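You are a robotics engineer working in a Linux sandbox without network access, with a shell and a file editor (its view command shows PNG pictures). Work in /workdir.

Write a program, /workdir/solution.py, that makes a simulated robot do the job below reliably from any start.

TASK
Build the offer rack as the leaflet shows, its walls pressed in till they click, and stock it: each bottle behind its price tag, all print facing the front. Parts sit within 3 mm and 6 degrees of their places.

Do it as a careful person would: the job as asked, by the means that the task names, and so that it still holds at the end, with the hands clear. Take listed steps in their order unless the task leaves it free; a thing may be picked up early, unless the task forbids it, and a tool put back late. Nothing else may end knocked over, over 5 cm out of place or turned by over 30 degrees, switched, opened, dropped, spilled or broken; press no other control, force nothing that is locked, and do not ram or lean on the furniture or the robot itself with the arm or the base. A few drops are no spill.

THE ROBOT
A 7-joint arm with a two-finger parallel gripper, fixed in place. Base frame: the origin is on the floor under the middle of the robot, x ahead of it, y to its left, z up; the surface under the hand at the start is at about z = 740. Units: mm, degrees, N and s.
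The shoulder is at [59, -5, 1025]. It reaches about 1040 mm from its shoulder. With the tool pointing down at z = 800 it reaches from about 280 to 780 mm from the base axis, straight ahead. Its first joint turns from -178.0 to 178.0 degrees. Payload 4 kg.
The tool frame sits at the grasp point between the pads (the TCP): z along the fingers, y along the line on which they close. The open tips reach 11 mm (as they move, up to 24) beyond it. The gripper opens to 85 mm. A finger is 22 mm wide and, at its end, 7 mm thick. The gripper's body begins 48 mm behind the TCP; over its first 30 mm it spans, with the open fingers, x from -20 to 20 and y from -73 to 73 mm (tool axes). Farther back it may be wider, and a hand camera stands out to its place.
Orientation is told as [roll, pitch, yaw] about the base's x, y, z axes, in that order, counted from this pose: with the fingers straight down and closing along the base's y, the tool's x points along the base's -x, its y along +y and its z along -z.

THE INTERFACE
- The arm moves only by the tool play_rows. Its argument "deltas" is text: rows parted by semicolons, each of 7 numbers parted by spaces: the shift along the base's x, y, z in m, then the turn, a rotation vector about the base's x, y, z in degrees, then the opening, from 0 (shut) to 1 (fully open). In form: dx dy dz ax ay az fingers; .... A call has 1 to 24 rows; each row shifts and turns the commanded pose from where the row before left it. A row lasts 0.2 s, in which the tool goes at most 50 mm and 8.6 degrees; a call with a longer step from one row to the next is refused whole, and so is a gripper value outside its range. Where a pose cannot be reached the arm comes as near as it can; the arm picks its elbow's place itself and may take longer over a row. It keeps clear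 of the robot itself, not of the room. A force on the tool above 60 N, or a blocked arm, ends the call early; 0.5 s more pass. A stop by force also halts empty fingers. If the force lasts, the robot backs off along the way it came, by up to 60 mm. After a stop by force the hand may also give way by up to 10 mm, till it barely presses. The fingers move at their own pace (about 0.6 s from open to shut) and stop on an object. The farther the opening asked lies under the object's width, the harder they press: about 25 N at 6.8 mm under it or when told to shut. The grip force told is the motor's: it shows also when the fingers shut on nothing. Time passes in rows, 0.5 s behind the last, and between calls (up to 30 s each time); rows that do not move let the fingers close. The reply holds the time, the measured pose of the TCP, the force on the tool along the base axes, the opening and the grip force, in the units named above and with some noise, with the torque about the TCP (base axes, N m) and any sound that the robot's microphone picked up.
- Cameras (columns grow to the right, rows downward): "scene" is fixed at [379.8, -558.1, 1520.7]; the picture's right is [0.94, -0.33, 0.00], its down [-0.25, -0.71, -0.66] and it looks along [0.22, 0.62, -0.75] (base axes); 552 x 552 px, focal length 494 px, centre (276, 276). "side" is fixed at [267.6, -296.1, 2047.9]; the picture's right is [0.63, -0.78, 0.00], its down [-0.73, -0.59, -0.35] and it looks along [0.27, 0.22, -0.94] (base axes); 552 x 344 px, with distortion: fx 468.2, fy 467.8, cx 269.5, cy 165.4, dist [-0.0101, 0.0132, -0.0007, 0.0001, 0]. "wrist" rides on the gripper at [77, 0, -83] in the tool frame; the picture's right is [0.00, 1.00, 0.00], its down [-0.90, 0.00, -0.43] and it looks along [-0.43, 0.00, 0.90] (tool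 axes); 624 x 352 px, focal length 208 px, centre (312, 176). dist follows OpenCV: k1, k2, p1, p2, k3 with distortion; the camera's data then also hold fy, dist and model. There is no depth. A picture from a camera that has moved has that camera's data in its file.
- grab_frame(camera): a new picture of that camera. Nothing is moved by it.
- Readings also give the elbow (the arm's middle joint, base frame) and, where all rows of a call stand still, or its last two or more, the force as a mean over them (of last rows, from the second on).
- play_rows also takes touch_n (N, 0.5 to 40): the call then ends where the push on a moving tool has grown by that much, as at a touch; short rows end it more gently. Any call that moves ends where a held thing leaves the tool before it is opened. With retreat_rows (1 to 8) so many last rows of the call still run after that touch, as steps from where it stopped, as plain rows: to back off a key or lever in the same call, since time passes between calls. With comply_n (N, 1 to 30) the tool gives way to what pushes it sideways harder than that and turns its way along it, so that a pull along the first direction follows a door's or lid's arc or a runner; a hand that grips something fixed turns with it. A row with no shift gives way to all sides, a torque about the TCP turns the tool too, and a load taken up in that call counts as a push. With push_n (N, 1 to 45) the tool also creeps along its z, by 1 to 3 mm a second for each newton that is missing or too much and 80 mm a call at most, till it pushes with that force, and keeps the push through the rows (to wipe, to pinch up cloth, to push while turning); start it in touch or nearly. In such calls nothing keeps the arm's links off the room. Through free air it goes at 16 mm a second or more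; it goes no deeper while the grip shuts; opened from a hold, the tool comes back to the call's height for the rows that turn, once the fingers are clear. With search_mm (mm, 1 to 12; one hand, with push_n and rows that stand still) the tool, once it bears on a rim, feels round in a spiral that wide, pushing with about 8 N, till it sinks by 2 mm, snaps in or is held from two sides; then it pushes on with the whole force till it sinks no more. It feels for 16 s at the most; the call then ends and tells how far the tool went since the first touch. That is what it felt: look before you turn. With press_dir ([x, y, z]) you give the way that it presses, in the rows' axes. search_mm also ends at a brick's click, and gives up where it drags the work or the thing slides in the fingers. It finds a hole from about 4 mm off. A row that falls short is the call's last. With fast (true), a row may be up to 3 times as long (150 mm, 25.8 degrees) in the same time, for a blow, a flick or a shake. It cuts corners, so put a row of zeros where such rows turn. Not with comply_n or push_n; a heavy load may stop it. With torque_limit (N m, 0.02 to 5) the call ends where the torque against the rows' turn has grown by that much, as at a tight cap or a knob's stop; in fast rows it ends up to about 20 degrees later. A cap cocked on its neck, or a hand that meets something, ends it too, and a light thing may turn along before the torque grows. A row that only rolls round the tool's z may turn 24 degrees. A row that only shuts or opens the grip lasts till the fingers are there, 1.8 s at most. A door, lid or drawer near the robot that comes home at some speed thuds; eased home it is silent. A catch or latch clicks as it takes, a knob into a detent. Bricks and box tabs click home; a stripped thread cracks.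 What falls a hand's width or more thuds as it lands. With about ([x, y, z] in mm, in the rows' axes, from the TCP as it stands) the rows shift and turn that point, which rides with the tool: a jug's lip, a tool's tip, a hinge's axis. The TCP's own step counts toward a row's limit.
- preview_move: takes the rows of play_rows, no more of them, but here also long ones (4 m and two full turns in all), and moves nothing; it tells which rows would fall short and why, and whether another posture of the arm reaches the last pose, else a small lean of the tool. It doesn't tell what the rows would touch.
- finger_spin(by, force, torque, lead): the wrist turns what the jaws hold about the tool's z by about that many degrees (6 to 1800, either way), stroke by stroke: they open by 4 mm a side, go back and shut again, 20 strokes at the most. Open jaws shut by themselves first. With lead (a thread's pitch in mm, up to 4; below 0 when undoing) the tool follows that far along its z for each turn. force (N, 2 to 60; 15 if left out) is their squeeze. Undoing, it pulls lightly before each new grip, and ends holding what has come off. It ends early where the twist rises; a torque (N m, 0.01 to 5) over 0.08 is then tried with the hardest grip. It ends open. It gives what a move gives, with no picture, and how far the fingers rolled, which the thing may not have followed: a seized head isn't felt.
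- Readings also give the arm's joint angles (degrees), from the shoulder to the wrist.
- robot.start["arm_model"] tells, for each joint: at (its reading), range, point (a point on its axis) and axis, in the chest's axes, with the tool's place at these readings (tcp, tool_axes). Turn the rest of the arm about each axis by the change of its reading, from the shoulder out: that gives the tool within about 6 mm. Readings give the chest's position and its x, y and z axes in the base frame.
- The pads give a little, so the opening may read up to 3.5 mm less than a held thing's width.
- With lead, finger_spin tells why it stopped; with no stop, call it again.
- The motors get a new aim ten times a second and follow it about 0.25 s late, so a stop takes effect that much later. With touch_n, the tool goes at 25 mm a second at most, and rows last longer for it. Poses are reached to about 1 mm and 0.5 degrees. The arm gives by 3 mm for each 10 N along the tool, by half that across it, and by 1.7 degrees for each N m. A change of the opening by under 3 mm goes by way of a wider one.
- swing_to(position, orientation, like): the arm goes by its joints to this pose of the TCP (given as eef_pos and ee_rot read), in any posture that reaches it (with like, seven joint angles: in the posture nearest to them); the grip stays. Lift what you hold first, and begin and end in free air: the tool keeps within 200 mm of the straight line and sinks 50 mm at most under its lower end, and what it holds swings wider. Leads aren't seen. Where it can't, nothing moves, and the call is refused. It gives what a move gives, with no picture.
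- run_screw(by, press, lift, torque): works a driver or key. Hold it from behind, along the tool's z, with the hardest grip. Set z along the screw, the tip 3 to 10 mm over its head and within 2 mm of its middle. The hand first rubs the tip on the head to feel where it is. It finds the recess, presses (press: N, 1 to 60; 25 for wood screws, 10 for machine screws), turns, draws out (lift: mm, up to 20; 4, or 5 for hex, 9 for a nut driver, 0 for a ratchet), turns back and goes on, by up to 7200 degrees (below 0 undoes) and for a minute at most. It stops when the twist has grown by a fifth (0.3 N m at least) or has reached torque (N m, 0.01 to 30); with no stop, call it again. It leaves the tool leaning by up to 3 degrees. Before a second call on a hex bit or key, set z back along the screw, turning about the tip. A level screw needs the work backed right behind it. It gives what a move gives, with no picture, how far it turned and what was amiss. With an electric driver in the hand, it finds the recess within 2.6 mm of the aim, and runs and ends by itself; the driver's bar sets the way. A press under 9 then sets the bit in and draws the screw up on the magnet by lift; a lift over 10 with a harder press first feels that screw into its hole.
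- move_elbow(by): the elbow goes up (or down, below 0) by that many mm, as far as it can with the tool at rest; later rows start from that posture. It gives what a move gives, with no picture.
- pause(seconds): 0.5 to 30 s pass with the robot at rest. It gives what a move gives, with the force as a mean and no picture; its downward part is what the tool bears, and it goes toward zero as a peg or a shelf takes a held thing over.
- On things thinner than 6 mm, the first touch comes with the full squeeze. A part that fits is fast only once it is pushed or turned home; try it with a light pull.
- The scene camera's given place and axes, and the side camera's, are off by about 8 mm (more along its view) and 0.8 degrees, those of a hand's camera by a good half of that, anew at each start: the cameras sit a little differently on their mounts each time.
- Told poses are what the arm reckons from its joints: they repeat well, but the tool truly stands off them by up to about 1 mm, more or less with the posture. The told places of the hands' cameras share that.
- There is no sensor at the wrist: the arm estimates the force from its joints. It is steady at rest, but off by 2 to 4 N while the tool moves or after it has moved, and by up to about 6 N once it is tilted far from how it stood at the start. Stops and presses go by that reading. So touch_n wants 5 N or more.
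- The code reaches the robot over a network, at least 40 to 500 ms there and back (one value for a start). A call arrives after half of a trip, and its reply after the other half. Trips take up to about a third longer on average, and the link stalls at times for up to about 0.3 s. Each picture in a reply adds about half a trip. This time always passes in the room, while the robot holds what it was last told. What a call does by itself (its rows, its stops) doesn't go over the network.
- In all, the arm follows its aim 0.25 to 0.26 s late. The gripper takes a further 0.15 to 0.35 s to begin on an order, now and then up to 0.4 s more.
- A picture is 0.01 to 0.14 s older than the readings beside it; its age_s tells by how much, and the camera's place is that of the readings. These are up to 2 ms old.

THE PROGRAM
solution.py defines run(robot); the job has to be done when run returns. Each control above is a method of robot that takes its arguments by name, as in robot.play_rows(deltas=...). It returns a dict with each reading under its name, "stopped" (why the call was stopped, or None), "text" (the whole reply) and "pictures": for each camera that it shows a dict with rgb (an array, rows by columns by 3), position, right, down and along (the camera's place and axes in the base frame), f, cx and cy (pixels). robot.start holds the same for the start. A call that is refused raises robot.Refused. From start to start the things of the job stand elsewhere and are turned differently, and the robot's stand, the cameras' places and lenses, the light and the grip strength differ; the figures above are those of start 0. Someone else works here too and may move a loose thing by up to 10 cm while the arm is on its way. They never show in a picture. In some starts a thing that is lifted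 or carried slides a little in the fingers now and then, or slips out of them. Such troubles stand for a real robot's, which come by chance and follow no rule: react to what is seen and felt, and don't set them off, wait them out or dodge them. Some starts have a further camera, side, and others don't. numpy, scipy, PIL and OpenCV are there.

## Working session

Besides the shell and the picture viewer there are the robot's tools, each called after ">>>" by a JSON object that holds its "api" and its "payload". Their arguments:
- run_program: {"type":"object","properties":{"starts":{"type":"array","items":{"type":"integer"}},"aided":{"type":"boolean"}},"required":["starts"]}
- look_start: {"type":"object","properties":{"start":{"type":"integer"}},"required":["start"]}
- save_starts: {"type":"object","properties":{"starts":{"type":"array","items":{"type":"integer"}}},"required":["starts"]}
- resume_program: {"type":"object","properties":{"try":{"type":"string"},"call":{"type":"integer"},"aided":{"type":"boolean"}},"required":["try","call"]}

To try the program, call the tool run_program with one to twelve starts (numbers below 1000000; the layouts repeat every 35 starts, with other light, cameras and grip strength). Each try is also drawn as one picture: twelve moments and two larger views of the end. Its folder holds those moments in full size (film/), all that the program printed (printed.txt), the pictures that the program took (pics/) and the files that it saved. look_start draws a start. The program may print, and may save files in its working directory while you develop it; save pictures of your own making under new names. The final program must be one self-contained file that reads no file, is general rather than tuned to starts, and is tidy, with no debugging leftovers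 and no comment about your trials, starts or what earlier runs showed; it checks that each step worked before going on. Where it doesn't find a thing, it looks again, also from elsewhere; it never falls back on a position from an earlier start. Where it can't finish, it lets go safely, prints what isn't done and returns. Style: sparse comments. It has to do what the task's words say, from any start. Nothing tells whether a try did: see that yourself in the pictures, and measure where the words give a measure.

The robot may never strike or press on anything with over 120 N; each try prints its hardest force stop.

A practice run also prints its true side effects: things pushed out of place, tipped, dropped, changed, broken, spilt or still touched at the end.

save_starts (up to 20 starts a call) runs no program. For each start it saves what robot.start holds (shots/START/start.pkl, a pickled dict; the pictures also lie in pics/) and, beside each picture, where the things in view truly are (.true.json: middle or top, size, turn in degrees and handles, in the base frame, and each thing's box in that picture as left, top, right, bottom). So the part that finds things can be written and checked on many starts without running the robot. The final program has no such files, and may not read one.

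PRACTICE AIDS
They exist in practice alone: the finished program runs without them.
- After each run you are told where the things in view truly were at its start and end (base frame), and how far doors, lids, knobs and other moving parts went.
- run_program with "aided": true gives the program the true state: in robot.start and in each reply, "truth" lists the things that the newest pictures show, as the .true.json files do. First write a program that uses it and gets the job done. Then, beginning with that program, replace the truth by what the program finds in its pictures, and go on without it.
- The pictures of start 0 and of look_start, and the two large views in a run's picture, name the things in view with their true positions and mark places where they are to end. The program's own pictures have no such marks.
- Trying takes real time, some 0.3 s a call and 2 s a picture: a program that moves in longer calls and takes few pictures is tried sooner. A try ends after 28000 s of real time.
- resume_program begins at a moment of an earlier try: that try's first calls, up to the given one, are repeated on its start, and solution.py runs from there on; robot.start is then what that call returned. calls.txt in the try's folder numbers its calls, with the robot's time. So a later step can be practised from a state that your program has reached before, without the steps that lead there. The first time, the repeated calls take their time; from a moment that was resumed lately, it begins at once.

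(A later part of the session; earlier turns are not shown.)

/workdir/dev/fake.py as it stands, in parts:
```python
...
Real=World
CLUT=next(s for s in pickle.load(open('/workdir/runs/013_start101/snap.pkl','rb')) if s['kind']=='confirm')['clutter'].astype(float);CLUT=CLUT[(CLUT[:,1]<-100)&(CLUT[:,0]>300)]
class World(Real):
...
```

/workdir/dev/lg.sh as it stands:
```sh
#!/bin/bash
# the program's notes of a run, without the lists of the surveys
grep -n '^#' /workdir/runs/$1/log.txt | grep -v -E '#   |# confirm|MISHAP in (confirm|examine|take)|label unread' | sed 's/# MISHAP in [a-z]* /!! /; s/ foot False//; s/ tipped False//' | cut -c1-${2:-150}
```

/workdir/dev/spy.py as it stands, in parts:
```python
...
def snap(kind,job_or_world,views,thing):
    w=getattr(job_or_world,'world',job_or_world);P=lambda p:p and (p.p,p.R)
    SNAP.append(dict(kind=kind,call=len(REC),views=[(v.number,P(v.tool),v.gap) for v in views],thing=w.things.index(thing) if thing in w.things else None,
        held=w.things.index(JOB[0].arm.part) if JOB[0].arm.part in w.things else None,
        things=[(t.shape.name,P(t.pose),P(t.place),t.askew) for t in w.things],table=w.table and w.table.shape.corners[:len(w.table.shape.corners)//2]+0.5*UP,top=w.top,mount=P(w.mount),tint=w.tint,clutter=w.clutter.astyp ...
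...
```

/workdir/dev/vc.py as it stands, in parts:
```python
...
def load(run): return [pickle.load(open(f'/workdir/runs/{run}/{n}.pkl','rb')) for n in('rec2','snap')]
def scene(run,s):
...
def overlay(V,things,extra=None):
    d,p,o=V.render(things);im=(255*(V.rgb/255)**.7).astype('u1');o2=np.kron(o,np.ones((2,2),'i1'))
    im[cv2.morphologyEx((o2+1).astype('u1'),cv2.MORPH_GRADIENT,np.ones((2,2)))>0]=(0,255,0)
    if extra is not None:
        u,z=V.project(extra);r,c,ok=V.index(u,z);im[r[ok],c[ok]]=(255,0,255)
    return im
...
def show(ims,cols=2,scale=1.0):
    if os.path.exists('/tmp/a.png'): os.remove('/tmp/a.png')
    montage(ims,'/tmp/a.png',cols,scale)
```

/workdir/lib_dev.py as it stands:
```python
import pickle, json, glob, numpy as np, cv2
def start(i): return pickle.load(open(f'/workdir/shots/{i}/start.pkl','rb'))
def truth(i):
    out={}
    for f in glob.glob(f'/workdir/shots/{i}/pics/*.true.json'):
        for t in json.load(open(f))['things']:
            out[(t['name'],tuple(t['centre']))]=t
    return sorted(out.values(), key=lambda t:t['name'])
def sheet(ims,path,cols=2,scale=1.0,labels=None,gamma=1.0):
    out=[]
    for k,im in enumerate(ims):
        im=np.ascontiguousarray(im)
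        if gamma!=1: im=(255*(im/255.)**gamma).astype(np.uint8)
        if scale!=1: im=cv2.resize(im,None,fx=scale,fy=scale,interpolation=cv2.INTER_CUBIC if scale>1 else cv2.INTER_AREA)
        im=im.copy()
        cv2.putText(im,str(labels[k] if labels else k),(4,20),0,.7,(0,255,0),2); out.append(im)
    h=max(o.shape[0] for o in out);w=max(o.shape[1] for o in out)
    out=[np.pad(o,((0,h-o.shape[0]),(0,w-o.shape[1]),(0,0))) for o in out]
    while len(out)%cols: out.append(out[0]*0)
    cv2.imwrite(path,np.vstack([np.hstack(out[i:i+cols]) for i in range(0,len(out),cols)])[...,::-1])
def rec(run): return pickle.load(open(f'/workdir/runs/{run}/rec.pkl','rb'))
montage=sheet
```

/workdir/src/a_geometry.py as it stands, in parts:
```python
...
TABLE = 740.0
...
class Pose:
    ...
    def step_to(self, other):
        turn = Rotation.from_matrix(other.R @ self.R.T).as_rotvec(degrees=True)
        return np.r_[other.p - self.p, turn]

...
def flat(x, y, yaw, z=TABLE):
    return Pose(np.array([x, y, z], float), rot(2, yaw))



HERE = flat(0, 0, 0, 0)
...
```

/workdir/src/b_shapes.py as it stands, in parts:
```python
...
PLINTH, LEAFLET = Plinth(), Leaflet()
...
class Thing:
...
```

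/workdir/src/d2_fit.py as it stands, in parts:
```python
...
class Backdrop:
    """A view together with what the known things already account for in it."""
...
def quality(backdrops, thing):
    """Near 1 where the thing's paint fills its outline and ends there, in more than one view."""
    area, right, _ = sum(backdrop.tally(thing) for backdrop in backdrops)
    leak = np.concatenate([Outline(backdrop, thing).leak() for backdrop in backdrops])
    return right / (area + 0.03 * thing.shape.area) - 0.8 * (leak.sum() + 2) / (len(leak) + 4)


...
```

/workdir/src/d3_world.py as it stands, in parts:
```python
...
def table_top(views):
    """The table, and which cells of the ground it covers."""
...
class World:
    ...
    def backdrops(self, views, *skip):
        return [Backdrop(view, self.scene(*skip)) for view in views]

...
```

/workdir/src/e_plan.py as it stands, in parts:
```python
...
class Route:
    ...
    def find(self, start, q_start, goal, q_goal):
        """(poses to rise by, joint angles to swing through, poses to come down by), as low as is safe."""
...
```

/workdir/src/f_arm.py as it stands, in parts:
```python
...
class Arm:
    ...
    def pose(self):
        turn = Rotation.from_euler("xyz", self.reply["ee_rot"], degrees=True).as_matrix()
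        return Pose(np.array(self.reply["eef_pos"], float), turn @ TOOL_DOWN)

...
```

>>> {"api": "run_program", "payload": {"starts": [115,116,117,118,119,120,121,122,123,124,125,133], "aided": true}}

```text
start 115: the program ran to its end; ended at 967 s after 407 calls; force stops 0; side effects: none; picture: runs/016_start115/film.png
truly, at the start (base frame, mm): rack plinth middle [647.0, 194.0, 751.0], turned 166.0 degrees; brown price tag middle [489.0, -62.0, 758.0], turned -99.0 degrees; small iron bottle middle [602.0, 40.0, 782.0], turned -90.0 degrees; small iron bottle middle [815.0, -6.0, 782.0], turned -75.0 degrees; purple price tag middle [483.0, 15.0, 758.0], turned -73.0 degrees; small lutein bottle middle [710.0, -101.0, 782.0], turned -64.0 degrees; small lutein bottle middle [721.0, 44.0, 782.0], turned -70.0 degrees; grey divider middle [497.0, 333.0, 768.0], turned -80.0 degrees; grey divider middle [513.0, 386.0, 768.0], turned -87.0 degrees; grey divider middle [522.0, 433.0, 768.0], turned -85.0 degrees; blue front fence middle [576.0, 523.0, 762.0], turned -123.0 degrees; red header board middle [632.0, 386.0, 834.0], turned -81.0 degrees; short post middle [584.0, -290.0, 784.0], turned -90.0 degrees; long post middle [669.0, -290.0, 809.0], turned -90.0 degrees; brass bearing middle [494.0, -290.0, 745.0], turned 90.0 degrees
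truly, at the end (base frame, mm): rack plinth middle [647.0, 194.0, 751.0], turned 166.0 degrees; brown price tag middle [692.0, 253.0, 770.0], turned 166.0 degrees; small iron bottle middle [680.0, 205.0, 805.0], turned 165.0 degrees; small iron bottle middle [666.0, 153.0, 805.0], turned 166.0 degrees; purple price tag middle [635.0, 268.0, 770.0], turned 166.0 degrees; small lutein bottle middle [610.0, 167.0, 805.0], turned 168.0 degrees; small lutein bottle middle [623.0, 218.0, 805.0], turned 166.0 degrees; grey divider middle [645.0, 186.0, 780.0], turned 166.0 degrees; grey divider middle [588.0, 201.0, 780.0], turned -14.0 degrees; grey divider middle [702.0, 172.0, 780.0], turned -14.0 degrees; blue front fence middle [659.0, 240.0, 774.0], turned -14.0 degrees; red header board middle [631.0, 132.0, 846.0], turned 166.0 degrees
the iron bottle is not where it was
The rack is built and stocked.
offs 1.1/0 0.3/0 1.4/0 1.0/-1 0.8/2 2.1/0 walls 0.7 real 1281 cpu 65 pics 87

start 116: the program ran to its end; ended at 1059 s after 480 calls; force stops 0; side effects: none; picture: runs/016_start116/film.png
truly, at the start (base frame, mm): rack plinth middle [463.0, 233.0, 751.0], turned -120.0 degrees; brown price tag middle [379.0, -69.0, 758.0], turned -91.0 degrees; small iron bottle middle [494.0, 69.0, 782.0], turned -53.0 degrees; small iron bottle middle [546.0, -53.0, 782.0], turned -80.0 degrees; purple price tag middle [322.0, 131.0, 758.0], turned -80.0 degrees; small lutein bottle middle [412.0, 41.0, 782.0], turned -79.0 degrees; small lutein bottle middle [584.0, 38.0, 782.0], turned 64.0 degrees; grey divider middle [368.0, 390.0, 768.0], turned -103.0 degrees; grey divider middle [402.0, 463.0, 768.0], turned -79.0 degrees; grey divider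 middle [338.0, 512.0, 768.0], turned -86.0 degrees; blue front fence middle [467.0, 561.0, 762.0], turned -91.0 degrees; red header board middle [553.0, 474.0, 834.0], turned -110.0 degrees; long post middle [519.0, -240.0, 809.0], turned -90.0 degrees; short post middle [434.0, -240.0, 784.0], turned -90.0 degrees; round offer sign middle [614.0, -240.0, 762.0], turned -90.0 degrees; brass bearing middle [344.0, -240.0, 745.0], turned 90.0 degrees
truly, at the end (base frame, mm): rack plinth middle [461.0, 231.0, 751.0], turned -118.0 degrees; brown price tag middle [414.0, 289.0, 770.0], turned -118.0 degrees; small iron bottle middle [507.0, 240.0, 805.0], turned -116.0 degrees; small iron bottle middle [458.0, 266.0, 805.0], turned -113.0 degrees; purple price tag middle [386.0, 237.0, 770.0], turned -118.0 degrees; small lutein bottle middle [430.0, 212.0, 805.0], turned -119.0 degrees; small lutein bottle middle [478.0, 188.0, 805.0], turned -116.0 degrees; grey divider middle [440.0, 175.0, 780.0], turned 62.0 degrees; grey divider middle [467.0, 227.0, 780.0], turned 62.0 degrees; grey divider middle [495.0, 279.0, 780.0], turned 62.0 degrees; blue front fence middle [418.0, 253.0, 774.0], turned 62.0 degrees; red header board middle [516.0, 201.0, 846.0], turned -118.0 degrees; leaflet middle [798.0, 247.0, 873.0], turned -105.0 degrees
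the iron bottle slipped out of the fingers
the arm fell short of its pose
the arm fell short of its pose
The rack is built and stocked.
offs 0.6/0 0.4/0 2.0/2 0.7/5 1.0/2 2.2/-1 walls 1.1 real 1415 cpu 80 pics 102

start 117: the program ran to its end; ended at 1131 s after 510 calls; force stops 0; side effects: none; picture: runs/016_start117/film.png
truly, at the start (base frame, mm): rack plinth middle [553.0, 242.0, 751.0], turned -51.0 degrees; brown price tag middle [371.0, -52.0, 758.0], turned 12.0 degrees; small iron bottle middle [481.0, 80.0, 782.0], turned -60.0 degrees; small iron bottle middle [624.0, -53.0, 782.0], turned -128.0 degrees; purple price tag middle [408.0, 31.0, 758.0], turned -90.0 degrees; small lutein bottle middle [479.0, -7.0, 782.0], turned 16.0 degrees; small lutein bottle middle [566.0, 48.0, 782.0], turned -80.0 degrees; grey divider middle [416.0, 396.0, 768.0], turned -103.0 degrees; grey divider middle [383.0, 455.0, 768.0], turned -104.0 degrees; grey divider middle [454.0, 558.0, 768.0], turned -104.0 degrees; blue front fence middle [511.0, 445.0, 762.0], turned -84.0 degrees; red header board middle [651.0, 436.0, 834.0], turned -114.0 degrees; long post middle [569.0, -240.0, 809.0], turned -90.0 degrees; short post middle [484.0, -240.0, 784.0], turned -90.0 degrees; brass bearing middle [394.0, -240.0, 745.0], turned 90.0 degrees; round offer sign middle [664.0, -240.0, 762.0], turned -90.0 degrees
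truly, at the end (base frame, mm): rack plinth middle [553.0, 242.0, 751.0], turned -51.0 degrees; brown price tag middle [481.0, 221.0, 770.0], turned -51.0 degrees; small iron bottle middle [520.0, 252.0, 805.0], turned -51.0 degrees; small iron bottle middle [562.0, 287.0, 805.0], turned -50.0 degrees; purple price tag middle [518.0, 175.0, 770.0], turned -51.0 degrees; small lutein bottle middle [557.0, 208.0, 805.0], turned -51.0 degrees; small lutein bottle middle [598.0, 242.0, 805.0], turned -50.0 degrees; grey divider middle [596.0, 201.0, 780.0], turned 130.0 degrees; grey divider middle [521.0, 292.0, 780.0], turned -51.0 degrees; grey divider middle [559.0, 247.0, 780.0], turned -51.0 degrees; blue front fence middle [516.0, 212.0, 774.0], turned 130.0 degrees; red header board middle [602.0, 282.0, 846.0], turned -51.0 degrees
the divider did not go into its place
the divider slipped out of the fingers
The rack is built and stocked.
offs 0.5/0 0.6/0 1.0/1 1.1/0 1.4/1 1.4/0 walls 0.9 real 1515 cpu 87 pics 106

start 118: the program ran to its end; ended at 989 s after 400 calls; force stops 0; side effects: none; picture: runs/016_start118/film.png
truly, at the start (base frame, mm): rack plinth middle [516.0, 256.0, 751.0], turned -119.0 degrees; brown price tag middle [364.0, -30.0, 758.0], turned 174.0 degrees; small iron bottle middle [400.0, 93.0, 782.0], turned -15.0 degrees; small iron bottle middle [578.0, -84.0, 782.0], turned -66.0 degrees; purple price tag middle [325.0, 58.0, 758.0], turned -81.0 degrees; small lutein bottle middle [490.0, -39.0, 782.0], turned -91.0 degrees; small lutein bottle middle [583.0, 71.0, 782.0], turned 93.0 degrees; grey divider middle [337.0, 398.0, 768.0], turned -102.0 degrees; grey divider middle [424.0, 459.0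, 768.0], turned -77.0 degrees; grey divider middle [461.0, 395.0, 768.0], turned -88.0 degrees; blue front fence middle [460.0, 553.0, 762.0], turned 56.0 degrees; red header board middle [562.0, 493.0, 834.0], turned -59.0 degrees; long post middle [519.0, -240.0, 809.0], turned -90.0 degrees; short post middle [434.0, -240.0, 784.0], turned -90.0 degrees; brass bearing middle [344.0, -240.0, 745.0], turned 90.0 degrees; round offer sign middle [614.0, -240.0, 762.0], turned -90.0 degrees
truly, at the end (base frame, mm): rack plinth middle [515.0, 255.0, 751.0], turned -119.0 degrees; brown price tag middle [469.0, 314.0, 770.0], turned -119.0 degrees; small iron bottle middle [560.0, 263.0, 805.0], turned -118.0 degrees; small iron bottle middle [513.0, 289.0, 805.0], turned -116.0 degrees; purple price tag middle [441.0, 263.0, 770.0], turned -119.0 degrees; small lutein bottle middle [484.0, 237.0, 805.0], turned -119.0 degrees; small lutein bottle middle [531.0, 213.0, 805.0], turned -119.0 degrees; grey divider middle [522.0, 252.0, 780.0], turned -119.0 degrees; grey divider middle [550.0, 303.0, 780.0], turned 61.0 degrees; grey divider middle [494.0, 200.0, 780.0], turned -119.0 degrees; blue front fence middle [473.0, 278.0, 774.0], turned -119.0 degrees; red header board middle [571.0, 225.0, 846.0], turned -118.0 degrees; leaflet middle [786.0, 153.0, 873.0], turned -99.0 degrees
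The rack is built and stocked.
offs 0.4/0 0.9/0 1.3/1 1.5/3 0.7/0 1.8/0 walls 1.1 real 1282 cpu 65 pics 82

start 119: the program ran to its end; ended at 978 s after 448 calls; force stops 0; side effects: none; picture: runs/016_start119/film.png
truly, at the start (base frame, mm): rack plinth middle [579.0, 206.0, 751.0], turned -10.0 degrees; brown price tag middle [407.0, -61.0, 758.0], turned -81.0 degrees; small iron bottle middle [461.0, 53.0, 782.0], turned -59.0 degrees; small iron bottle middle [608.0, -123.0, 782.0], turned -135.0 degrees; purple price tag middle [341.0, 5.0, 758.0], turned -107.0 degrees; small lutein bottle middle [483.0, -71.0, 782.0], turned -53.0 degrees; small lutein bottle middle [617.0, 6.0, 782.0], turned 42.0 degrees; grey divider middle [538.0, 361.0, 768.0], turned -94.0 degrees; grey divider middle [375.0, 372.0, 768.0], turned -80.0 degrees; grey divider middle [486.0, 484.0, 768.0], turned -100.0 degrees; blue front fence middle [427.0, 183.0, 762.0], turned 68.0 degrees; red header board middle [594.0, 453.0, 834.0], turned -96.0 degrees; short post middle [484.0, -290.0, 784.0], turned -90.0 degrees; long post middle [569.0, -290.0, 809.0], turned -90.0 degrees; brass bearing middle [394.0, -290.0, 745.0], turned 90.0 degrees; round offer sign middle [664.0, -290.0, 762.0], turned -90.0 degrees
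truly, at the end (base frame, mm): rack plinth middle [578.0, 206.0, 751.0], turned -10.0 degrees; brown price tag middle [537.0, 143.0, 770.0], turned -10.0 degrees; small iron bottle middle [546.0, 192.0, 805.0], turned -10.0 degrees; small iron bottle middle [554.0, 247.0, 805.0], turned -10.0 degrees; purple price tag middle [595.0, 133.0, 770.0], turned -10.0 degrees; small lutein bottle middle [603.0, 181.0, 805.0], turned -10.0 degrees; small lutein bottle middle [612.0, 235.0, 805.0], turned -10.0 degrees; grey divider middle [638.0, 203.0, 780.0], turned -10.0 degrees; grey divider middle [580.0, 213.0, 780.0], turned 170.0 degrees; grey divider middle [521.0, 223.0, 780.0], turned 170.0 degrees; blue front fence middle [570.0, 158.0, 774.0], turned -10.0 degrees; red header board middle [589.0, 268.0, 846.0], turned -10.0 degrees; leaflet middle [797.0, 90.0, 873.0], turned -93.0 degrees
The rack is built and stocked.
offs 0.1/0 0.3/0 2.2/0 0.7/0 1.2/0 1.1/0 walls 0.8 real 1319 cpu 68 pics 91

start 120: the program ran to its end; ended at 1928 s after 854 calls; force stops 0; side effects: none; picture: runs/016_start120/film.png
truly, at the start (base frame, mm): rack plinth middle [586.0, 304.0, 751.0], turned 10.0 degrees; brown price tag middle [484.0, -20.0, 758.0], turned -115.0 degrees; small iron bottle middle [575.0, 122.0, 782.0], turned -51.0 degrees; small iron bottle middle [725.0, -10.0, 782.0], turned 4.0 degrees; purple price tag middle [510.0, 109.0, 758.0], turned -70.0 degrees; small lutein bottle middle [579.0, 38.0, 782.0], turned 41.0 degrees; small lutein bottle middle [669.0, 144.0, 782.0], turned -2.0 degrees; grey divider middle [591.0, 450.0, 768.0], turned -106.0 degrees; grey divider middle [579.0, 499.0, 768.0], turned -93.0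 degrees; grey divider middle [558.0, 600.0, 768.0], turned -116.0 degrees; blue front fence middle [751.0, 183.0, 762.0], turned 117.0 degrees; red header board middle [824.0, 429.0, 834.0], turned -100.0 degrees; short post middle [584.0, -190.0, 784.0], turned -90.0 degrees; brass bearing middle [494.0, -190.0, 745.0], turned 90.0 degrees; long post middle [669.0, -190.0, 809.0], turned -90.0 degrees
truly, at the end (base frame, mm): rack plinth middle [585.0, 308.0, 751.0], turned 8.0 degrees; brown price tag middle [565.0, 235.0, 770.0], turned 8.0 degrees; small iron bottle middle [560.0, 286.0, 805.0], turned 10.0 degrees; small iron bottle middle [550.0, 340.0, 805.0], turned 9.0 degrees; purple price tag middle [624.0, 243.0, 770.0], turned 8.0 degrees; small lutein bottle middle [617.0, 293.0, 805.0], turned 9.0 degrees; small lutein bottle middle [609.0, 346.0, 805.0], turned 8.0 degrees; grey divider middle [642.0, 323.0, 780.0], turned -172.0 degrees; grey divider middle [584.0, 315.0, 780.0], turned 8.0 degrees; grey divider middle [525.0, 307.0, 780.0], turned 8.0 degrees; blue front fence middle [591.0, 260.0, 774.0], turned 8.0 degrees; red header board middle [576.0, 370.0, 846.0], turned 8.0 degrees
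the arm fell short of its pose
the arm fell short of its pose
the front fence slipped out of the fingers
the divider slipped out of the fingers
the fingers missed the divider
the divider did not go into its place
the lutein price tag cannot be reached
the lutein bottle slipped out of the fingers
The rack is built and stocked.
offs 0.6/0 0.6/0 2.2/1 2.1/2 0.7/0 0.5/1 walls 0.9 real 2164 cpu 170 pics 185

start 121: the program ran to its end; ended at 1418 s after 483 calls; force stops 0; side effects: none; picture: runs/016_start121/film.png
truly, at the start (base frame, mm): rack plinth middle [739.0, 227.0, 751.0], turned -101.0 degrees; brown price tag middle [496.0, -73.0, 758.0], turned -64.0 degrees; small iron bottle middle [581.0, 26.0, 782.0], turned 89.0 degrees; small iron bottle middle [770.0, -97.0, 782.0], turned -134.0 degrees; purple price tag middle [451.0, 95.0, 758.0], turned 101.0 degrees; small lutein bottle middle [653.0, -116.0, 782.0], turned -87.0 degrees; small lutein bottle middle [739.0, 16.0, 782.0], turned -112.0 degrees; grey divider middle [502.0, 334.0, 768.0], turned -87.0 degrees; grey divider middle [572.0, 379.0, 768.0], turned -88.0 degrees; grey divider middle [482.0, 480.0, 768.0], turned -114.0 degrees; blue front fence middle [537.0, 149.0, 762.0], turned -92.0 degrees; red header board middle [705.0, 431.0, 834.0], turned -71.0 degrees
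truly, at the end (base frame, mm): rack plinth middle [739.0, 227.0, 751.0], turned -101.0 degrees; brown price tag middle [584.0, 94.0, 758.0], turned -140.0 degrees; small iron bottle middle [457.0, 144.0, 782.0], turned 60.0 degrees; small iron bottle middle [770.0, -97.0, 782.0], turned -134.0 degrees; purple price tag middle [450.0, 94.0, 758.0], turned 105.0 degrees; small lutein bottle middle [640.0, 99.0, 782.0], turned 44.0 degrees; small lutein bottle middle [739.0, 16.0, 782.0], turned -112.0 degrees; grey divider middle [502.0, 334.0, 768.0], turned -87.0 degrees; grey divider middle [572.0, 379.0, 768.0], turned -88.0 degrees; grey divider middle [482.0, 480.0, 768.0], turned -114.0 degrees; blue front fence middle [537.0, 149.0, 762.0], turned -92.0 degrees; red header board middle [537.0, -172.0, 834.0], turned -100.0 degrees
the plinth is not where it was
the header board cannot be reached
the header board cannot be reached
the header board cannot be reached
the header board cannot be reached
the header board cannot be reached
the header board cannot be reached
the header board cannot be reached
the header board cannot be reached
the header board cannot be reached
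the header board cannot be reached
the header board cannot be reached
the header board cannot be reached
the header board cannot be reached
the header board cannot be reached
the header board cannot be reached
the header board cannot be reached
the header board cannot be reached
the header board cannot be reached
the header board cannot be reached
Not in place: header board, front fence, divider, divider, divider, iron price tag, lutein price tag, iron bottle, iron bottle, lutein bottle, lutein bottle
offs 198.5/-39 245.6/-154 339.1/161 293.2/161 158.9/145 128.7/145 walls 468.7 real 1752 cpu 183 pics 185

start 122: the program ran to its end; ended at 860 s after 394 calls; force stops 0; side effects: none; picture: runs/016_start122/film.png
truly, at the start (base frame, mm): rack plinth middle [406.0, 161.0, 751.0], turned 105.0 degrees; brown price tag middle [322.0, -113.0, 758.0], turned 46.0 degrees; small iron bottle middle [404.0, 11.0, 782.0], turned 40.0 degrees; small iron bottle middle [652.0, -37.0, 782.0], turned -149.0 degrees; purple price tag middle [335.0, 17.0, 758.0], turned -76.0 degrees; small lutein bottle middle [525.0, -90.0, 782.0], turned -136.0 degrees; small lutein bottle middle [566.0, 103.0, 782.0], turned -98.0 degrees; grey divider middle [368.0, 360.0, 768.0], turned -87.0 degrees; grey divider middle [403.0, 307.0, 768.0], turned -94.0 degrees; grey divider middle [441.0, 487.0, 768.0], turned -75.0 degrees; blue front fence middle [544.0, 387.0, 762.0], turned -91.0 degrees; red header board middle [627.0, 288.0, 834.0], turned -57.0 degrees
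truly, at the end (base frame, mm): rack plinth middle [404.0, 160.0, 751.0], turned 105.0 degrees; brown price tag middle [479.0, 149.0, 770.0], turned 105.0 degrees; small iron bottle middle [378.0, 123.0, 805.0], turned 104.0 degrees; small iron bottle middle [430.0, 136.0, 805.0], turned 105.0 degrees; purple price tag middle [464.0, 206.0, 770.0], turned 105.0 degrees; small lutein bottle middle [364.0, 178.0, 805.0], turned 105.0 degrees; small lutein bottle middle [416.0, 193.0, 805.0], turned 105.0 degrees; grey divider middle [382.0, 215.0, 780.0], turned -75.0 degrees; grey divider middle [412.0, 101.0, 780.0], turned -75.0 degrees; grey divider middle [397.0, 158.0, 780.0], turned -75.0 degrees; blue front fence middle [451.0, 172.0, 774.0], turned 105.0 degrees; red header board middle [343.0, 144.0, 846.0], turned 105.0 degrees
The rack is built and stocked.
offs 0.7/0 0.9/0 0.7/-1 0.9/0 1.9/0 1.1/0 walls 0.8 real 1217 cpu 62 pics 82

start 123: the program ran to its end; ended at 1112 s after 474 calls; force stops 0; side effects: none; picture: runs/016_start123/film.png
truly, at the start (base frame, mm): rack plinth middle [642.0, 239.0, 751.0], turned -122.0 degrees; brown price tag middle [490.0, 14.0, 758.0], turned -81.0 degrees; small iron bottle middle [606.0, 66.0, 782.0], turned -69.0 degrees; small iron bottle middle [690.0, -23.0, 782.0], turned -127.0 degrees; purple price tag middle [459.0, 184.0, 758.0], turned 133.0 degrees; small lutein bottle middle [608.0, -73.0, 782.0], turned -104.0 degrees; small lutein bottle middle [686.0, 82.0, 782.0], turned -82.0 degrees; grey divider middle [561.0, 389.0, 768.0], turned -82.0 degrees; grey divider middle [583.0, 462.0, 768.0], turned -72.0 degrees; grey divider middle [638.0, 569.0, 768.0],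 turned -97.0 degrees; blue front fence middle [438.0, 452.0, 762.0], turned 78.0 degrees; red header board middle [696.0, 454.0, 834.0], turned -62.0 degrees; short post middle [584.0, -240.0, 784.0], turned -90.0 degrees; brass bearing middle [494.0, -240.0, 745.0], turned 90.0 degrees; long post middle [669.0, -240.0, 809.0], turned -90.0 degrees
truly, at the end (base frame, mm): rack plinth middle [643.0, 239.0, 751.0], turned -122.0 degrees; brown price tag middle [600.0, 300.0, 770.0], turned -122.0 degrees; small iron bottle middle [644.0, 275.0, 805.0], turned -121.0 degrees; small iron bottle middle [690.0, 246.0, 805.0], turned -121.0 degrees; purple price tag middle [569.0, 251.0, 770.0], turned -122.0 degrees; small lutein bottle middle [658.0, 196.0, 805.0], turned -122.0 degrees; small lutein bottle middle [612.0, 225.0, 805.0], turned -122.0 degrees; grey divider middle [680.0, 285.0, 780.0], turned -122.0 degrees; grey divider middle [649.0, 235.0, 780.0], turned -122.0 degrees; grey divider middle [618.0, 185.0, 780.0], turned -122.0 degrees; blue front fence middle [602.0, 264.0, 774.0], turned -122.0 degrees; red header board middle [696.0, 206.0, 846.0], turned -122.0 degrees
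the divider did not go into its place
The rack is built and stocked.
offs 0.7/0 0.5/0 2.2/1 2.1/1 1.5/0 1.4/0 walls 1.1 real 1427 cpu 64 pics 96

start 124: the program ran to its end; ended at 1112 s after 450 calls; force stops 0; side effects: none; picture: runs/016_start124/film.png
truly, at the start (base frame, mm): rack plinth middle [712.0, 218.0, 751.0], turned -168.0 degrees; brown price tag middle [494.0, -18.0, 758.0], turned -106.0 degrees; small iron bottle middle [473.0, 150.0, 782.0], turned 66.0 degrees; small iron bottle middle [688.0, -76.0, 782.0], turned 14.0 degrees; purple price tag middle [496.0, 71.0, 758.0], turned -44.0 degrees; small lutein bottle middle [599.0, 48.0, 782.0], turned -123.0 degrees; small lutein bottle middle [707.0, 53.0, 782.0], turned -93.0 degrees; grey divider middle [502.0, 257.0, 768.0], turned -79.0 degrees; grey divider middle [621.0, 357.0, 768.0], turned -94.0 degrees; grey divider middle [498.0, 496.0, 768.0], turned -64.0 degrees; blue front fence middle [683.0, 497.0, 762.0], turned 87.0 degrees; red header board middle [771.0, 459.0, 834.0], turned -123.0 degrees; short post middle [584.0, -240.0, 784.0], turned -90.0 degrees; brass bearing middle [494.0, -240.0, 745.0], turned 90.0 degrees; long post middle [669.0, -240.0, 809.0], turned -90.0 degrees; orange turntable middle [529.0, -375.0, 759.0], turned -90.0 degrees
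truly, at the end (base frame, mm): rack plinth middle [670.0, 202.0, 751.0], turned -168.0 degrees; brown price tag middle [685.0, 276.0, 770.0], turned -168.0 degrees; small iron bottle middle [706.0, 174.0, 805.0], turned -168.0 degrees; small iron bottle middle [693.0, 226.0, 805.0], turned -168.0 degrees; purple price tag middle [627.0, 264.0, 770.0], turned -169.0 degrees; small lutein bottle middle [639.0, 214.0, 805.0], turned -167.0 degrees; small lutein bottle middle [648.0, 161.0, 805.0], turned -167.0 degrees; grey divider middle [672.0, 195.0, 780.0], turned 12.0 degrees; grey divider middle [614.0, 183.0, 780.0], turned -168.0 degrees; grey divider middle [729.0, 207.0, 780.0], turned -168.0 degrees; blue front fence middle [660.0, 249.0, 774.0], turned 11.0 degrees; red header board middle [683.0, 141.0, 846.0], turned -169.0 degrees
The rack is built and stocked.
offs 0.6/0 0.5/-1 0.6/0 2.2/0 1.3/1 2.2/1 walls 1.1 real 1424 cpu 74 pics 90

start 125: the program ran to its end; ended at 1143 s after 503 calls; force stops 0; side effects: none; picture: runs/016_start125/film.png
truly, at the start (base frame, mm): rack plinth middle [663.0, 322.0, 751.0], turned -83.0 degrees; brown price tag middle [500.0, 91.0, 758.0], turned -100.0 degrees; small iron bottle middle [560.0, 123.0, 782.0], turned -36.0 degrees; small iron bottle middle [770.0, 87.0, 782.0], turned 158.0 degrees; purple price tag middle [410.0, 149.0, 758.0], turned -110.0 degrees; small lutein bottle middle [659.0, 15.0, 782.0], turned 138.0 degrees; small lutein bottle middle [741.0, 172.0, 782.0], turned -79.0 degrees; grey divider middle [503.0, 438.0, 768.0], turned -64.0 degrees; grey divider middle [484.0, 517.0, 768.0], turned -80.0 degrees; grey divider middle [550.0, 573.0, 768.0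], turned -100.0 degrees; blue front fence middle [399.0, 596.0, 762.0], turned 82.0 degrees; red header board middle [694.0, 534.0, 834.0], turned -119.0 degrees
truly, at the end (base frame, mm): rack plinth middle [663.0, 322.0, 751.0], turned -83.0 degrees; brown price tag middle [592.0, 343.0, 770.0], turned -84.0 degrees; small iron bottle middle [697.0, 355.0, 805.0], turned -83.0 degrees; small iron bottle middle [641.0, 349.0, 805.0], turned -82.0 degrees; purple price tag middle [598.0, 285.0, 770.0], turned -84.0 degrees; small lutein bottle middle [649.0, 290.0, 805.0], turned -83.0 degrees; small lutein bottle middle [701.0, 298.0, 805.0], turned -82.0 degrees; grey divider middle [671.0, 323.0, 780.0], turned -84.0 degrees; grey divider middle [664.0, 382.0, 780.0], turned -83.0 degrees; grey divider middle [677.0, 264.0, 780.0], turned -83.0 degrees; blue front fence middle [616.0, 317.0, 774.0], turned -83.0 degrees; red header board middle [726.0, 329.0, 846.0], turned -84.0 degrees; short post middle [534.0, -190.0, 784.0], turned -90.0 degrees
the header board did not go into its place
The rack is built and stocked.
offs 1.3/-1 0.7/-1 3.4/0 1.1/1 1.2/1 1.9/0 walls 1.1 real 1500 cpu 63 pics 97

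start 133: the program ran to its end; ended at 1654 s after 675 calls; force stops 0; side effects: none; picture: runs/016_start133/film.png
truly, at the start (base frame, mm): rack plinth middle [692.0, 228.0, 751.0], turned 179.0 degrees; brown price tag middle [558.0, -13.0, 758.0], turned -63.0 degrees; small iron bottle middle [591.0, 69.0, 782.0], turned 64.0 degrees; small iron bottle middle [796.0, 3.0, 782.0], turned 33.0 degrees; purple price tag middle [450.0, 71.0, 758.0], turned -95.0 degrees; small lutein bottle middle [704.0, -23.0, 782.0], turned 46.0 degrees; small lutein bottle middle [710.0, 87.0, 782.0], turned -92.0 degrees; grey divider middle [516.0, 366.0, 768.0], turned -68.0 degrees; grey divider middle [490.0, 439.0, 768.0], turned -81.0 degrees; grey divider middle [647.0, 411.0, 768.0], turned -61.0 degrees; blue front fence middle [490.0, 233.0, 762.0], turned -76.0 degrees; red header board middle [835.0, 341.0, 834.0], turned -98.0 degrees; short post middle [584.0, -240.0, 784.0], turned -90.0 degrees; brass bearing middle [494.0, -240.0, 745.0], turned 90.0 degrees
truly, at the end (base frame, mm): rack plinth middle [654.0, 234.0, 751.0], turned 178.0 degrees; brown price tag middle [686.0, 302.0, 770.0], turned 178.0 degrees; small iron bottle middle [683.0, 199.0, 805.0], turned 178.0 degrees; small iron bottle middle [685.0, 252.0, 805.0], turned -180.0 degrees; purple price tag middle [627.0, 304.0, 770.0], turned 178.0 degrees; small lutein bottle middle [626.0, 254.0, 805.0], turned 177.0 degrees; small lutein bottle middle [624.0, 202.0, 805.0], turned 178.0 degrees; grey divider middle [654.0, 227.0, 780.0], turned -2.0 degrees; grey divider middle [713.0, 225.0, 780.0], turned -2.0 degrees; grey divider middle [595.0, 229.0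, 780.0], turned 178.0 degrees; blue front fence middle [656.0, 282.0, 774.0], turned 178.0 degrees; red header board middle [652.0, 171.0, 846.0], turned 178.0 degrees
the front fence did not go into its place
the divider slipped out of the fingers
the iron price tag slipped out of the fingers
the plinth is not where it was
the plinth is not where it was
The rack is built and stocked.
offs 0.2/0 0.2/0 1.0/0 1.1/2 1.7/0 1.1/-1 walls 0.6 real 1955 cpu 127 pics 142
```

```bash
cd /workdir; dev/lg.sh 016_start121 170 | head -24; echo; dev/lg.sh 016_start125 170 | grep -E 'ACCEPT|!!'; for r in 116 120; do grep -n -B4 'MISHAP in advance the arm fell' runs/016_start$r/log.txt | grep -v MISHAP | cut -c1-260; done
```

```text
15:# found 6 missing [] 
33:# found 6 missing [] 
53:# examined 2 header board at [701, 430, 834] e[-4.1, -1.1, -0.0] yaw 0.4 tilt 0/0
64:# took header board lean 0 cost 3.8 gap 32 tipped True
81:# examined 2 header board at [533, -170, 834] e[-3.8, 1.0, 0.0] yaw 0.8 tilt 0/0
93:# took header board lean 64 cost 0.0 gap 22
101:!! the plinth is not where it was
127:# found 6 missing [] 
147:# examined 2 header board at [535, -169, 834] e[-2.3, 3.0, -0.0] yaw -0.7 tilt 0/0
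156:# examined 2 iron price tag at [492, -74, 758] e[-3.9, -0.6, 0.0] yaw -1.6 tilt 0/0
168:# took iron price tag lean 8 cost 0.4 gap 22
183:# examined 2 header board at [533, -169, 834] e[-4.0, 3.0, -0.0] yaw -1.0 tilt 0/0
205:# examined 5 lutein bottle at [650, -117, 782] e[-2.8, -0.5, 0.5] yaw -2.0 tilt 0/0
215:# took lutein bottle lean 0 cost 0.0 gap 60
230:# examined 2 header board at [537, -170, 834] e[-0.1, 2.0, -0.0] yaw -0.5 tilt 0/0
241:# examined 3 iron bottle at [581, 24, 782] e[-0.2, -2.4, 0.5] yaw 2.6 tilt 0/0
251:# took iron bottle lean 0 cost 0.0 gap 60
266:# examined 2 header board at [537, -171, 834] e[-0.0, 0.7, -0.0] yaw -1.3 tilt 0/0
267:!! the header board cannot be reached
285:# found 6 missing [] 
305:# examined 2 header board at [535, -168, 834] e[-2.4, 3.9, -0.0] yaw -0.6 tilt 0/0
306:!! the header board cannot be reached
324:# found 6 missing [] 
344:# examined 2 header board at [535, -169, 834] e[-2.2, 2.9, -0.0] yaw -0.6 tilt 0/0

124:!! the header board did not go into its place
358:# ACCEPT 5 1 True off [0.4, 0.8, -0.0] 0.2 true ([-0.1, 0.3, 0.0], -1, 0)
397:# ACCEPT 6 1 True off [0.1, 0.6, 0.0] 0.8 true ([-0.7, 0.2, 0.0], -1, 0)
437:# ACCEPT 7 1 True off [0.4, 1.0, 0.0] -1.2 true ([0.9, 3.3, 0.5], 0, 0)
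475:# ACCEPT 8 1 False off [-2.0, 1.3, 0.0] -1.6 true ([-2.7, 3.3, 0.5], -1, 0)
500:# ACCEPT 8 2 True off [0.2, -0.9, 0.0] 0.2 true ([0.0, 1.0, 0.5], 1, 0)
541:# ACCEPT 9 1 True off [-0.9, -0.3, -0.0] 0.3 true ([-1.0, 0.3, 0.5], 1, 0)
586:# ACCEPT 10 1 False off [-1.3, 1.4, 0.0] 1.3 true ([-1.3, 2.9, 0.5], 1, 0)
609:# ACCEPT 10 2 True off [0.9, 0.4, 0.0] -1.3 true ([0.6, 1.7, 0.5], 0, 0)
618:# ACCEPT 5 44 True off [0.2, 0.6, -0.0] 0.1 true ([0.0, 1.3, 0.0], -1, 0)
625:# ACCEPT 6 44 True off [0.1, 0.7, -0.0] -0.0 true ([-0.7, 0.2, 0.0], -1, 0)
634:# ACCEPT 7 44 True off [1.2, 1.4, -0.0] -1.2 true ([0.9, 3.3, 0.5], 0, 0)
642:# ACCEPT 8 44 True off [0.4, -0.9, -0.0] 0.2 true ([0.0, 1.0, 0.5], 1, 0)
649:# ACCEPT 9 44 True off [-1.6, -0.4, -0.0] 0.3 true ([-1.0, 0.3, 0.5], 1, 0)
659:# ACCEPT 10 44 True off [0.7, 0.5, -0.0] -1.3 true ([0.6, 1.7, 0.5], 0, 0)
399-302 t675.0 follow<travel<travel<stand<perform<advance  [593.3, 132.7, 900.2] [70.4, 54.2, -34.8] F[2.1, -1.0, 1.3] g37.5/43.8 q[-8, 58, 18, 103, -92, 94, -166]  
400-303 t676.6 follow<go<travel<travel<stand  [593.2, 132.8, 986.6] [70.6, 53.7, -34.6] F[2.5, 0.4, 0.5] g37.5/44.1 q[-6, 47, 20, 104, -90, 94, -176]  
401-304 t677.4 follow<go<travel<travel<stand  [592.2, 132.7, 988.3] [70.6, 53.7, -34.6] F[2.3, -0.7, -0.4] g37.5/43.7 q[-6, 47, 20, 104, -90, 94, -176]  
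402-305 t678.2 follow<go<travel<travel<stand  [592.4, 133.4, 990.2] [70.9, 53.3, -34.9] F[3.0, -0.5, -1.0] g37.5/43.3 q[-7, 46, 19, 105, -90, 93, -175]  
74-35 t95.6 follow<withdraw<perform<advance  [817.8, 393.0, 949.0] [-0.1, 55.9, -100.7] F[-0.1, -0.8, 0.4] g2.8/18.1 q[11, 77, -1, 12, -53, 72, 77]  
75-36 t98.8 follow<go<travel<travel<stand  [815.7, 392.3, 996.7] [0.6, 56.1, -100.3] F[1.2, -0.8, 0.2] g2.8/18.3 q[11, 78, 6, 2, -58, 78, 69]  
76-37 t100.1 follow<go<travel<travel<stand  [814.7, 391.9, 1007.9] [0.6, 56.3, -100.4] F[1.1, -1.6, -0.3] g2.8/18.1 q[11, 77, 6, 1, -58, 79, 68]  
77-38 t101.3 follow<go<travel<travel<stand  [813.2, 392.1, 1016.8] [0.8, 56.3, -100.3] F[0.3, -0.2, -0.8] g2.8/18.0 q[11, 76, 6, 1, -58, 79, 68]  
```

```bash
cd /workdir; sed -n '15,50p' runs/016_start121/log.txt | grep '^#' | cut -c1-120 | tail -15; grep -n '# confirm' runs/016_start121/log.txt | head -14 | cut -c1-130; sed -n '93,103p' runs/016_start121/log.txt | cut -c1-220; python3 - <<'EOF'
exec(open('/workdir/dev/vc.py').read())
for n in list(range(115,126))+[133]:
    s=load(f'016_start{n}')[1][-1];print(n,HERE.step_to(Pose(*s['mount'])))
EOF
```

```text
# found 6 missing [] 
#   leaflet unseen 
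#   plinth at [951, -491, 751] e[212.1, -717.5, 0.0] yaw 100.6 tilt 0/0 
#   leaflet unseen 
#   header board at [704, 432, 834] e[-1.1, 1.0, -0.0] yaw -1.0 tilt 0/0 
#   lutein bottle at [736, 12, 782] e[-3.2, -3.9, 0.5] yaw -1.3 tilt 0/0 
#   lutein bottle at [649, -120, 782] e[-4.1, -3.8, 0.5] yaw -1.0 tilt 0/0 
#   iron bottle at [768, -104, 782] e[-2.3, -6.5, 0.5] yaw 0.1 tilt 0/0 
#   iron bottle at [576, 22, 782] e[-5.0, -3.7, 0.5] yaw 1.0 tilt 0/0 
#   front fence at [536, 146, 762] e[-0.9, -3.1, 0.0] yaw -2.5 tilt 0/0 
#   divider at [483, 478, 768] e[1.3, -1.8, 0.0] yaw 3.7 tilt 0/0 
#   divider at [571, 374, 768] e[-1.1, -4.8, -0.0] yaw 0.8 tilt 0/0 
#   divider at [501, 333, 768] e[-1.3, -0.8, -0.0] yaw 5.0 tilt 0/0 
#   lutein price tag at [449, 92, 758] e[-2.2, -2.7, 0.0] yaw -0.8 tilt 0/0 
#   iron price tag at [492, -74, 758] e[-3.7, -1.5, 0.0] yaw -0.9 tilt 0/0
52:# confirm 2 header board at [701, 430, 834] e[-4.1, -1.1, -0.0] yaw 0.4 tilt 0/0
57:# confirm 3 header board at [701, 430, 834] e[-4.1, -1.1, -0.0] yaw -0.1 tilt 0/0
80:# confirm 2 header board at [533, -170, 834] e[-3.8, 1.0, 0.0] yaw 0.8 tilt 0/0
87:# confirm 3 header board at [534, -170, 834] e[-3.4, 1.0, 0.0] yaw 0.5 tilt 0/0
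146:# confirm 2 header board at [535, -169, 834] e[-2.3, 3.0, -0.0] yaw -0.7 tilt 0/0
155:# confirm 2 iron price tag at [492, -74, 758] e[-3.9, -0.6, 0.0] yaw -1.6 tilt 0/0
162:# confirm 3 iron price tag at [492, -74, 758] e[-4.4, -1.4, 0.0] yaw -0.9 tilt 0/0
182:# confirm 2 header board at [533, -169, 834] e[-4.0, 3.0, -0.0] yaw -1.0 tilt 0/0
189:# confirm 2 lutein bottle at [650, -114, 782] e[-3.3, 1.7, 0.5] yaw -2.0 tilt 0/0
193:# confirm 3 lutein bottle at [651, -116, 782] e[-2.5, 0.4, 0.5] yaw -2.0 tilt 0/0
199:# confirm 4 lutein bottle at [649, -119, 782] e[-3.7, -3.2, 0.5] yaw -2.0 tilt 0/0
203:# confirm 5 lutein bottle at [650, -117, 782] e[-2.8, -0.5, 0.5] yaw -2.0 tilt 0/0
209:# confirm 6 lutein bottle at [650, -116, 782] e[-2.6, 0.5, 0.5] yaw -2.0 tilt 0/0
229:# confirm 2 header board at [537, -170, 834] e[-0.1, 2.0, -0.0] yaw -0.5 tilt 0/0
# took header board lean 64 cost 0.0 gap 22 foot False tipped False
51 t110.8 follow<withdraw<perform<advance  [539.5, -131.6, 948.5] [-0.4, -64.0, -99.4] F[4.5, 2.0, -1.7] g2.9/31.8 q[16, 49, 1, 84, 54, 88, 42]  
52 t117.5 follow<travel<travel<carry_to<perform<advance  [544.8, -155.7, 999.7] [23.5, -21.9, -171.1] F[1.1, -0.1, -1.0] g2.9/32.2 q[1, 40, 6, 66, 24, 90, 14]  
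53 t122.8 follow<travel<travel<carry_to<perform<advance  [733.8, -96.3, 1000.0] [-4.0, -0.8, 121.0] F[-0.9, 1.1, -0.1] g2.9/31.6 q[-9, 58, 7, 20, -9, 99, -49]  
54 t128.2 follow<travel<travel<carry_to<perform<advance  [887.8, -220.1, 962.8] [-21.4, -33.6, 52.5] F[-0.5, 1.9, -0.9] g2.9/31.8 q[-23, 66, 3, 23, -30, 63, -103]  
55 t132.9 follow<travel<travel<carry_to<perform<advance  [912.9, -427.4, 959.1] [-0.4, -64.2, 0.1] F[2.2, 3.4, -1.7] g2.9/31.8 q[-38, 74, -10, 25, -48, 36, -112]  
56 PIC
# MISHAP in confirm the plinth is not where it was
# MISHAP in advance the plinth is not where it was
57 t141.3 follow<travel<travel<stand<put_away<recover  [888.4, -161.3, 943.2] [-28.8, -18.5, 82.1] F[-0.5, 1.3, 0.1] g2.9/32.0 q[-18, 69, 3, 17, -26, 69, -80]  
58 t147.4 follow<travel<travel<stand<put_away<recover  [690.3, -123.5, 967.6] [-0.7, 0.5, 148.5] F[1.4, 1.0, 0.5] g2.9/32.0 q[-10, 50, 4, 42, -4, 87, -19]  
115 [-2.77 -0.92 -8.77 -0.06  0.31  0.05]
116 [ 0.25 -1.87 -0.64 -0.74  0.07 -0.15]
117 [ 3.33 -1.97 -0.55 -0.34 -0.21  0.38]
118 [-4.85 -0.57  9.61  0.02  0.69 -0.15]
119 [ 0.64 -1.43 -2.9   0.25  0.33  0.41]
120 [-0.76 -0.83 -5.72 -0.29  0.28  0.15]
121 [-0.22 -0.41 -1.94  0.23  0.1   0.02]
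122 [ 2.34 -2.72 13.3  -0.17  0.3  -0.37]
123 [ 5.91 -3.41 12.1  -0.15  0.01 -0.08]
124 [ 0.02  7.86  0.08 -0.35  0.09  0.17]
125 [ 1.05  4.34  8.67  0.03  0.08 -0.31]
133 [ 4.81 -0.6   1.72  0.31  0.07 -0.24]
```

```bash
cd /workdir; sed -n '15,33p' runs/016_start121/log.txt | grep '^#' | head -4 | cut -c1-120; python3 - <<'EOF'
exec(open('/workdir/dev/vc.py').read())
run='016_start121';SN=load(run)[1]
w,views,_,_=scene(run,SN[0]);w2,_,_,_=scene(run,SN[1])
for t in w2.things[:4]: print(t.shape.name,t.pose.p,t.pose.yaw,quality(w2.backdrops(views,t),t))
tp=Thing(PLINTH,flat(739,227,-101));print('true',quality(w2.backdrops(views,w2.plinth),tp), quality([Backdrop(v,[w2.table]) for v in views],tp))
show([overlay(v,w2.things) for v in views],3,0.6)
EOF
```

```text
# found 6 missing [] 
#   leaflet unseen 
#   plinth at [951, -491, 751] e[212.4, -718.5, 0.0] yaw 100.7 tilt 0/0 
#   leaflet unseen 
leaflet [814.26 132.05 740.  ] -11.196184555300892 0.5080414049202862
plinth [ 951.1  -490.52  740.  ] -0.3799607124485651 0.13461845128772731
leaflet [900.43 127.95 740.  ] -82.93927288356576 0.3828789252990975
header board [704.27 431.65 740.  ] -71.87411160070371 0.649348315008967
true -0.09198389947414398 0.8409921575927163
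```

View /tmp/a.png

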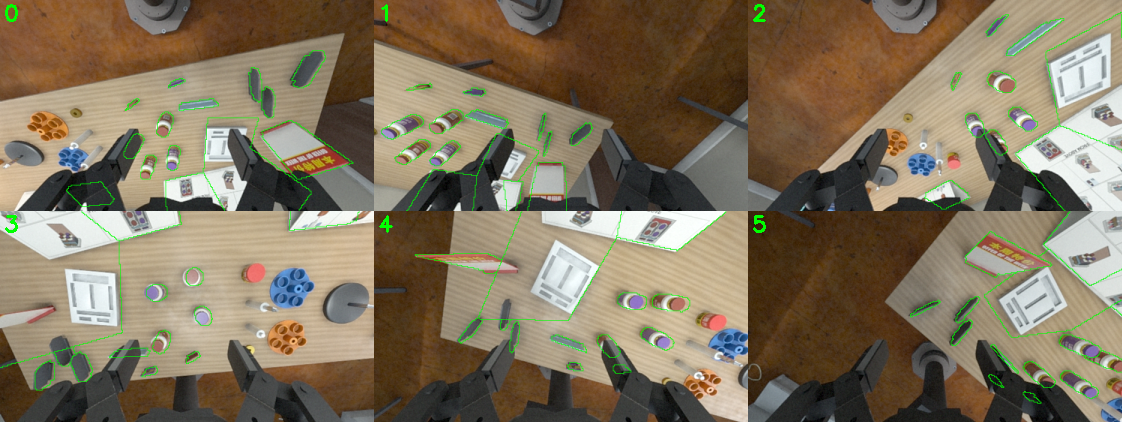

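```bash
cd /workdir; cat > dev/s2.py <<'EOF'
"""Plinth and leaflet in the first six views, in both orders."""
exec(open('/workdir/dev/vc.py').read())
import glob
runs=sorted(os.path.basename(r) for r in glob.glob('/workdir/runs/01*') if os.path.exists(r+'/snap.pkl'))[int(sys.argv[1])::2]
for run in runs:
    try: w,views,_,_=scene(run,load(run)[1][0])
    except Exception as e: continue
    w.table,w.top=table_top(views);out=[]
    tr=[t for v in views for t in v.truth if t['name']=='rack plinth'][0]
    def q(t): return f'{quality(w.backdrops(views,t),t):.2f}' if t else 'none'
    def e(t): return '' if t and np.linalg.norm(t.middle-tr['centre'])<15 else 'BAD'
    for k in range(2):
        t0=time.time();w.things=[];p=w.find(PLINTH,views,levels=[TABLE]);o=f'P {q(p)}{e(p)}'
        w.things=[p] if p else [];l=w.find(LEAFLET,views,levels=[TABLE]);o+=f' L {q(l)}/{l and round(l.pose.yaw)}'
        w.things=[];l=w.find(LEAFLET,views,levels=[TABLE]);o+=f' | L {q(l)}/{l and round(l.pose.yaw)}'
        w.things=[l] if l else [];p=w.find(PLINTH,views,levels=[TABLE]);out.append(o+f' P {q(p)}{e(p)}')
    print(run[1:3],run[9:],'  ||  '.join(out),flush=True)
EOF
export OMP_NUM_THREADS=1; (timeout 570 python3 dev/s2.py 0 > /tmp/a0.txt 2>&1 &); timeout 570 python3 dev/s2.py 1 > /tmp/a1.txt 2>&1; sleep 5; cat /tmp/a0.txt /tmp/a1.txt
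```

```text
13 101 P 0.85 L 0.84/-83 | L 0.84/-83 P 0.85  ||  P 0.85 L 0.83/-83 | L 0.84/-83 P 0.85
13 103 P 0.89 L 0.80/-96 | L 0.79/-96 P 0.89  ||  P 0.89 L 0.83/-96 | L 0.82/-96 P 0.89
13 105 P 0.92 L 0.75/-81 | L 0.73/-82 P 0.92  ||  P 0.93 L 0.75/-81 | L 0.75/-82 P 0.92
15 107 P 0.86 L 0.81/-76 | L 0.80/-76 P 0.85  ||  P 0.85 L 0.81/-76 | L 0.80/-76 P 0.85
15 109 P 0.80 L 0.79/-86 | L 0.79/-86 P 0.79  ||  P 0.79 L 0.79/-86 | L 0.79/-86 P 0.79
15 111 P 0.76 L 0.82/-88 | L 0.51/-90 P 0.76  ||  P 0.76 L 0.82/-88 | L 0.82/-88 P 0.75
15 113 P 0.87 L 0.66/-90 | L 0.69/-90 P 0.85  ||  P 0.89 L 0.75/-95 | L 0.67/-90 P 0.87
16 115 P 0.89 L 0.82/-81 | L 0.82/-80 P 0.88  ||  P 0.89 L 0.82/-81 | L 0.82/-80 P 0.89
16 117 P 0.94 L 0.82/-98 | L 0.82/-98 P 0.94  ||  P 0.94 L 0.81/-98 | L 0.81/-98 P 0.94
16 119 P 0.83 L 0.85/-93 | L 0.85/-93 P 0.83  ||  P 0.82 L 0.86/-93 | L 0.85/-93 P 0.84
16 121 P 0.85 L 0.87/-83 | L 0.50/6 P 0.62BAD  ||  P 0.84 L 0.87/-83 | L 0.49/-3 P 0.62BAD
16 123 P 0.58 L 0.79/-93 | L 0.52/-84 P 0.61  ||  P 0.62 L 0.79/-92 | L 0.79/-92 P 0.63
16 125 P 0.76 L 0.78/-89 | L 0.59/-90 P 0.75  ||  P 0.76 L 0.80/-88 | L 0.77/-88 P 0.76
13 102 P 0.95 L 0.85/-83 | L 0.84/-83 P 0.95  ||  P 0.95 L 0.84/-83 | L 0.84/-83 P 0.95
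13 104 P 0.73 L 0.84/-95 | L 0.84/-95 P 0.73  ||  P 0.74 L 0.84/-95 | L 0.84/-95 P 0.73
13 106 P 0.85 L 0.83/-98 | L 0.80/-98 P 0.85  ||  P 0.85 L 0.83/-99 | L 0.82/-99 P 0.85
15 108 P 0.80 L 0.69/-92 | L 0.69/-93 P 0.80  ||  P 0.79 L 0.69/-93 | L 0.69/-93 P 0.80
15 110 P 0.92 L 0.89/-90 | L 0.89/-90 P 0.92  ||  P 0.93 L 0.89/-90 | L 0.89/-90 P 0.93
15 112 P 0.91 L 0.88/-96 | L 0.88/-96 P 0.91  ||  P 0.92 L 0.88/-96 | L 0.88/-96 P 0.91
15 114 P 0.74 L 0.78/-92 | L 0.78/-92 P 0.74  ||  P 0.75 L 0.78/-92 | L 0.79/-92 P 0.74
16 116 P 0.86 L 0.81/-105 | L 0.81/-105 P 0.86  ||  P 0.86 L 0.82/-105 | L 0.81/-105 P 0.86
16 118 P 0.80 L 0.67/-100 | L 0.72/-98 P 0.79  ||  P 0.80 L 0.71/-99 | L 0.69/-100 P 0.78
16 120 P 0.92 L 0.61/-86 | L 0.62/-86 P 0.92  ||  P 0.93 L 0.61/-86 | L 0.62/-86 P 0.92
16 122 P 0.59 L 0.78/-81 | L 0.78/-81 P 0.60  ||  P 0.60 L 0.77/-81 | L 0.78/-81 P 0.60
16 124 P 0.78 L 0.63/-88 | L 0.66/-84 P 0.78  ||  P 0.78 L 0.69/-84 | L 0.66/-87 P 0.78
16 133 P 0.67 L 0.43/-90 | L 0.49/-90 P 0.67  ||  P 0.69 L 0.42/-90 | L 0.42/-90 P 0.68
```

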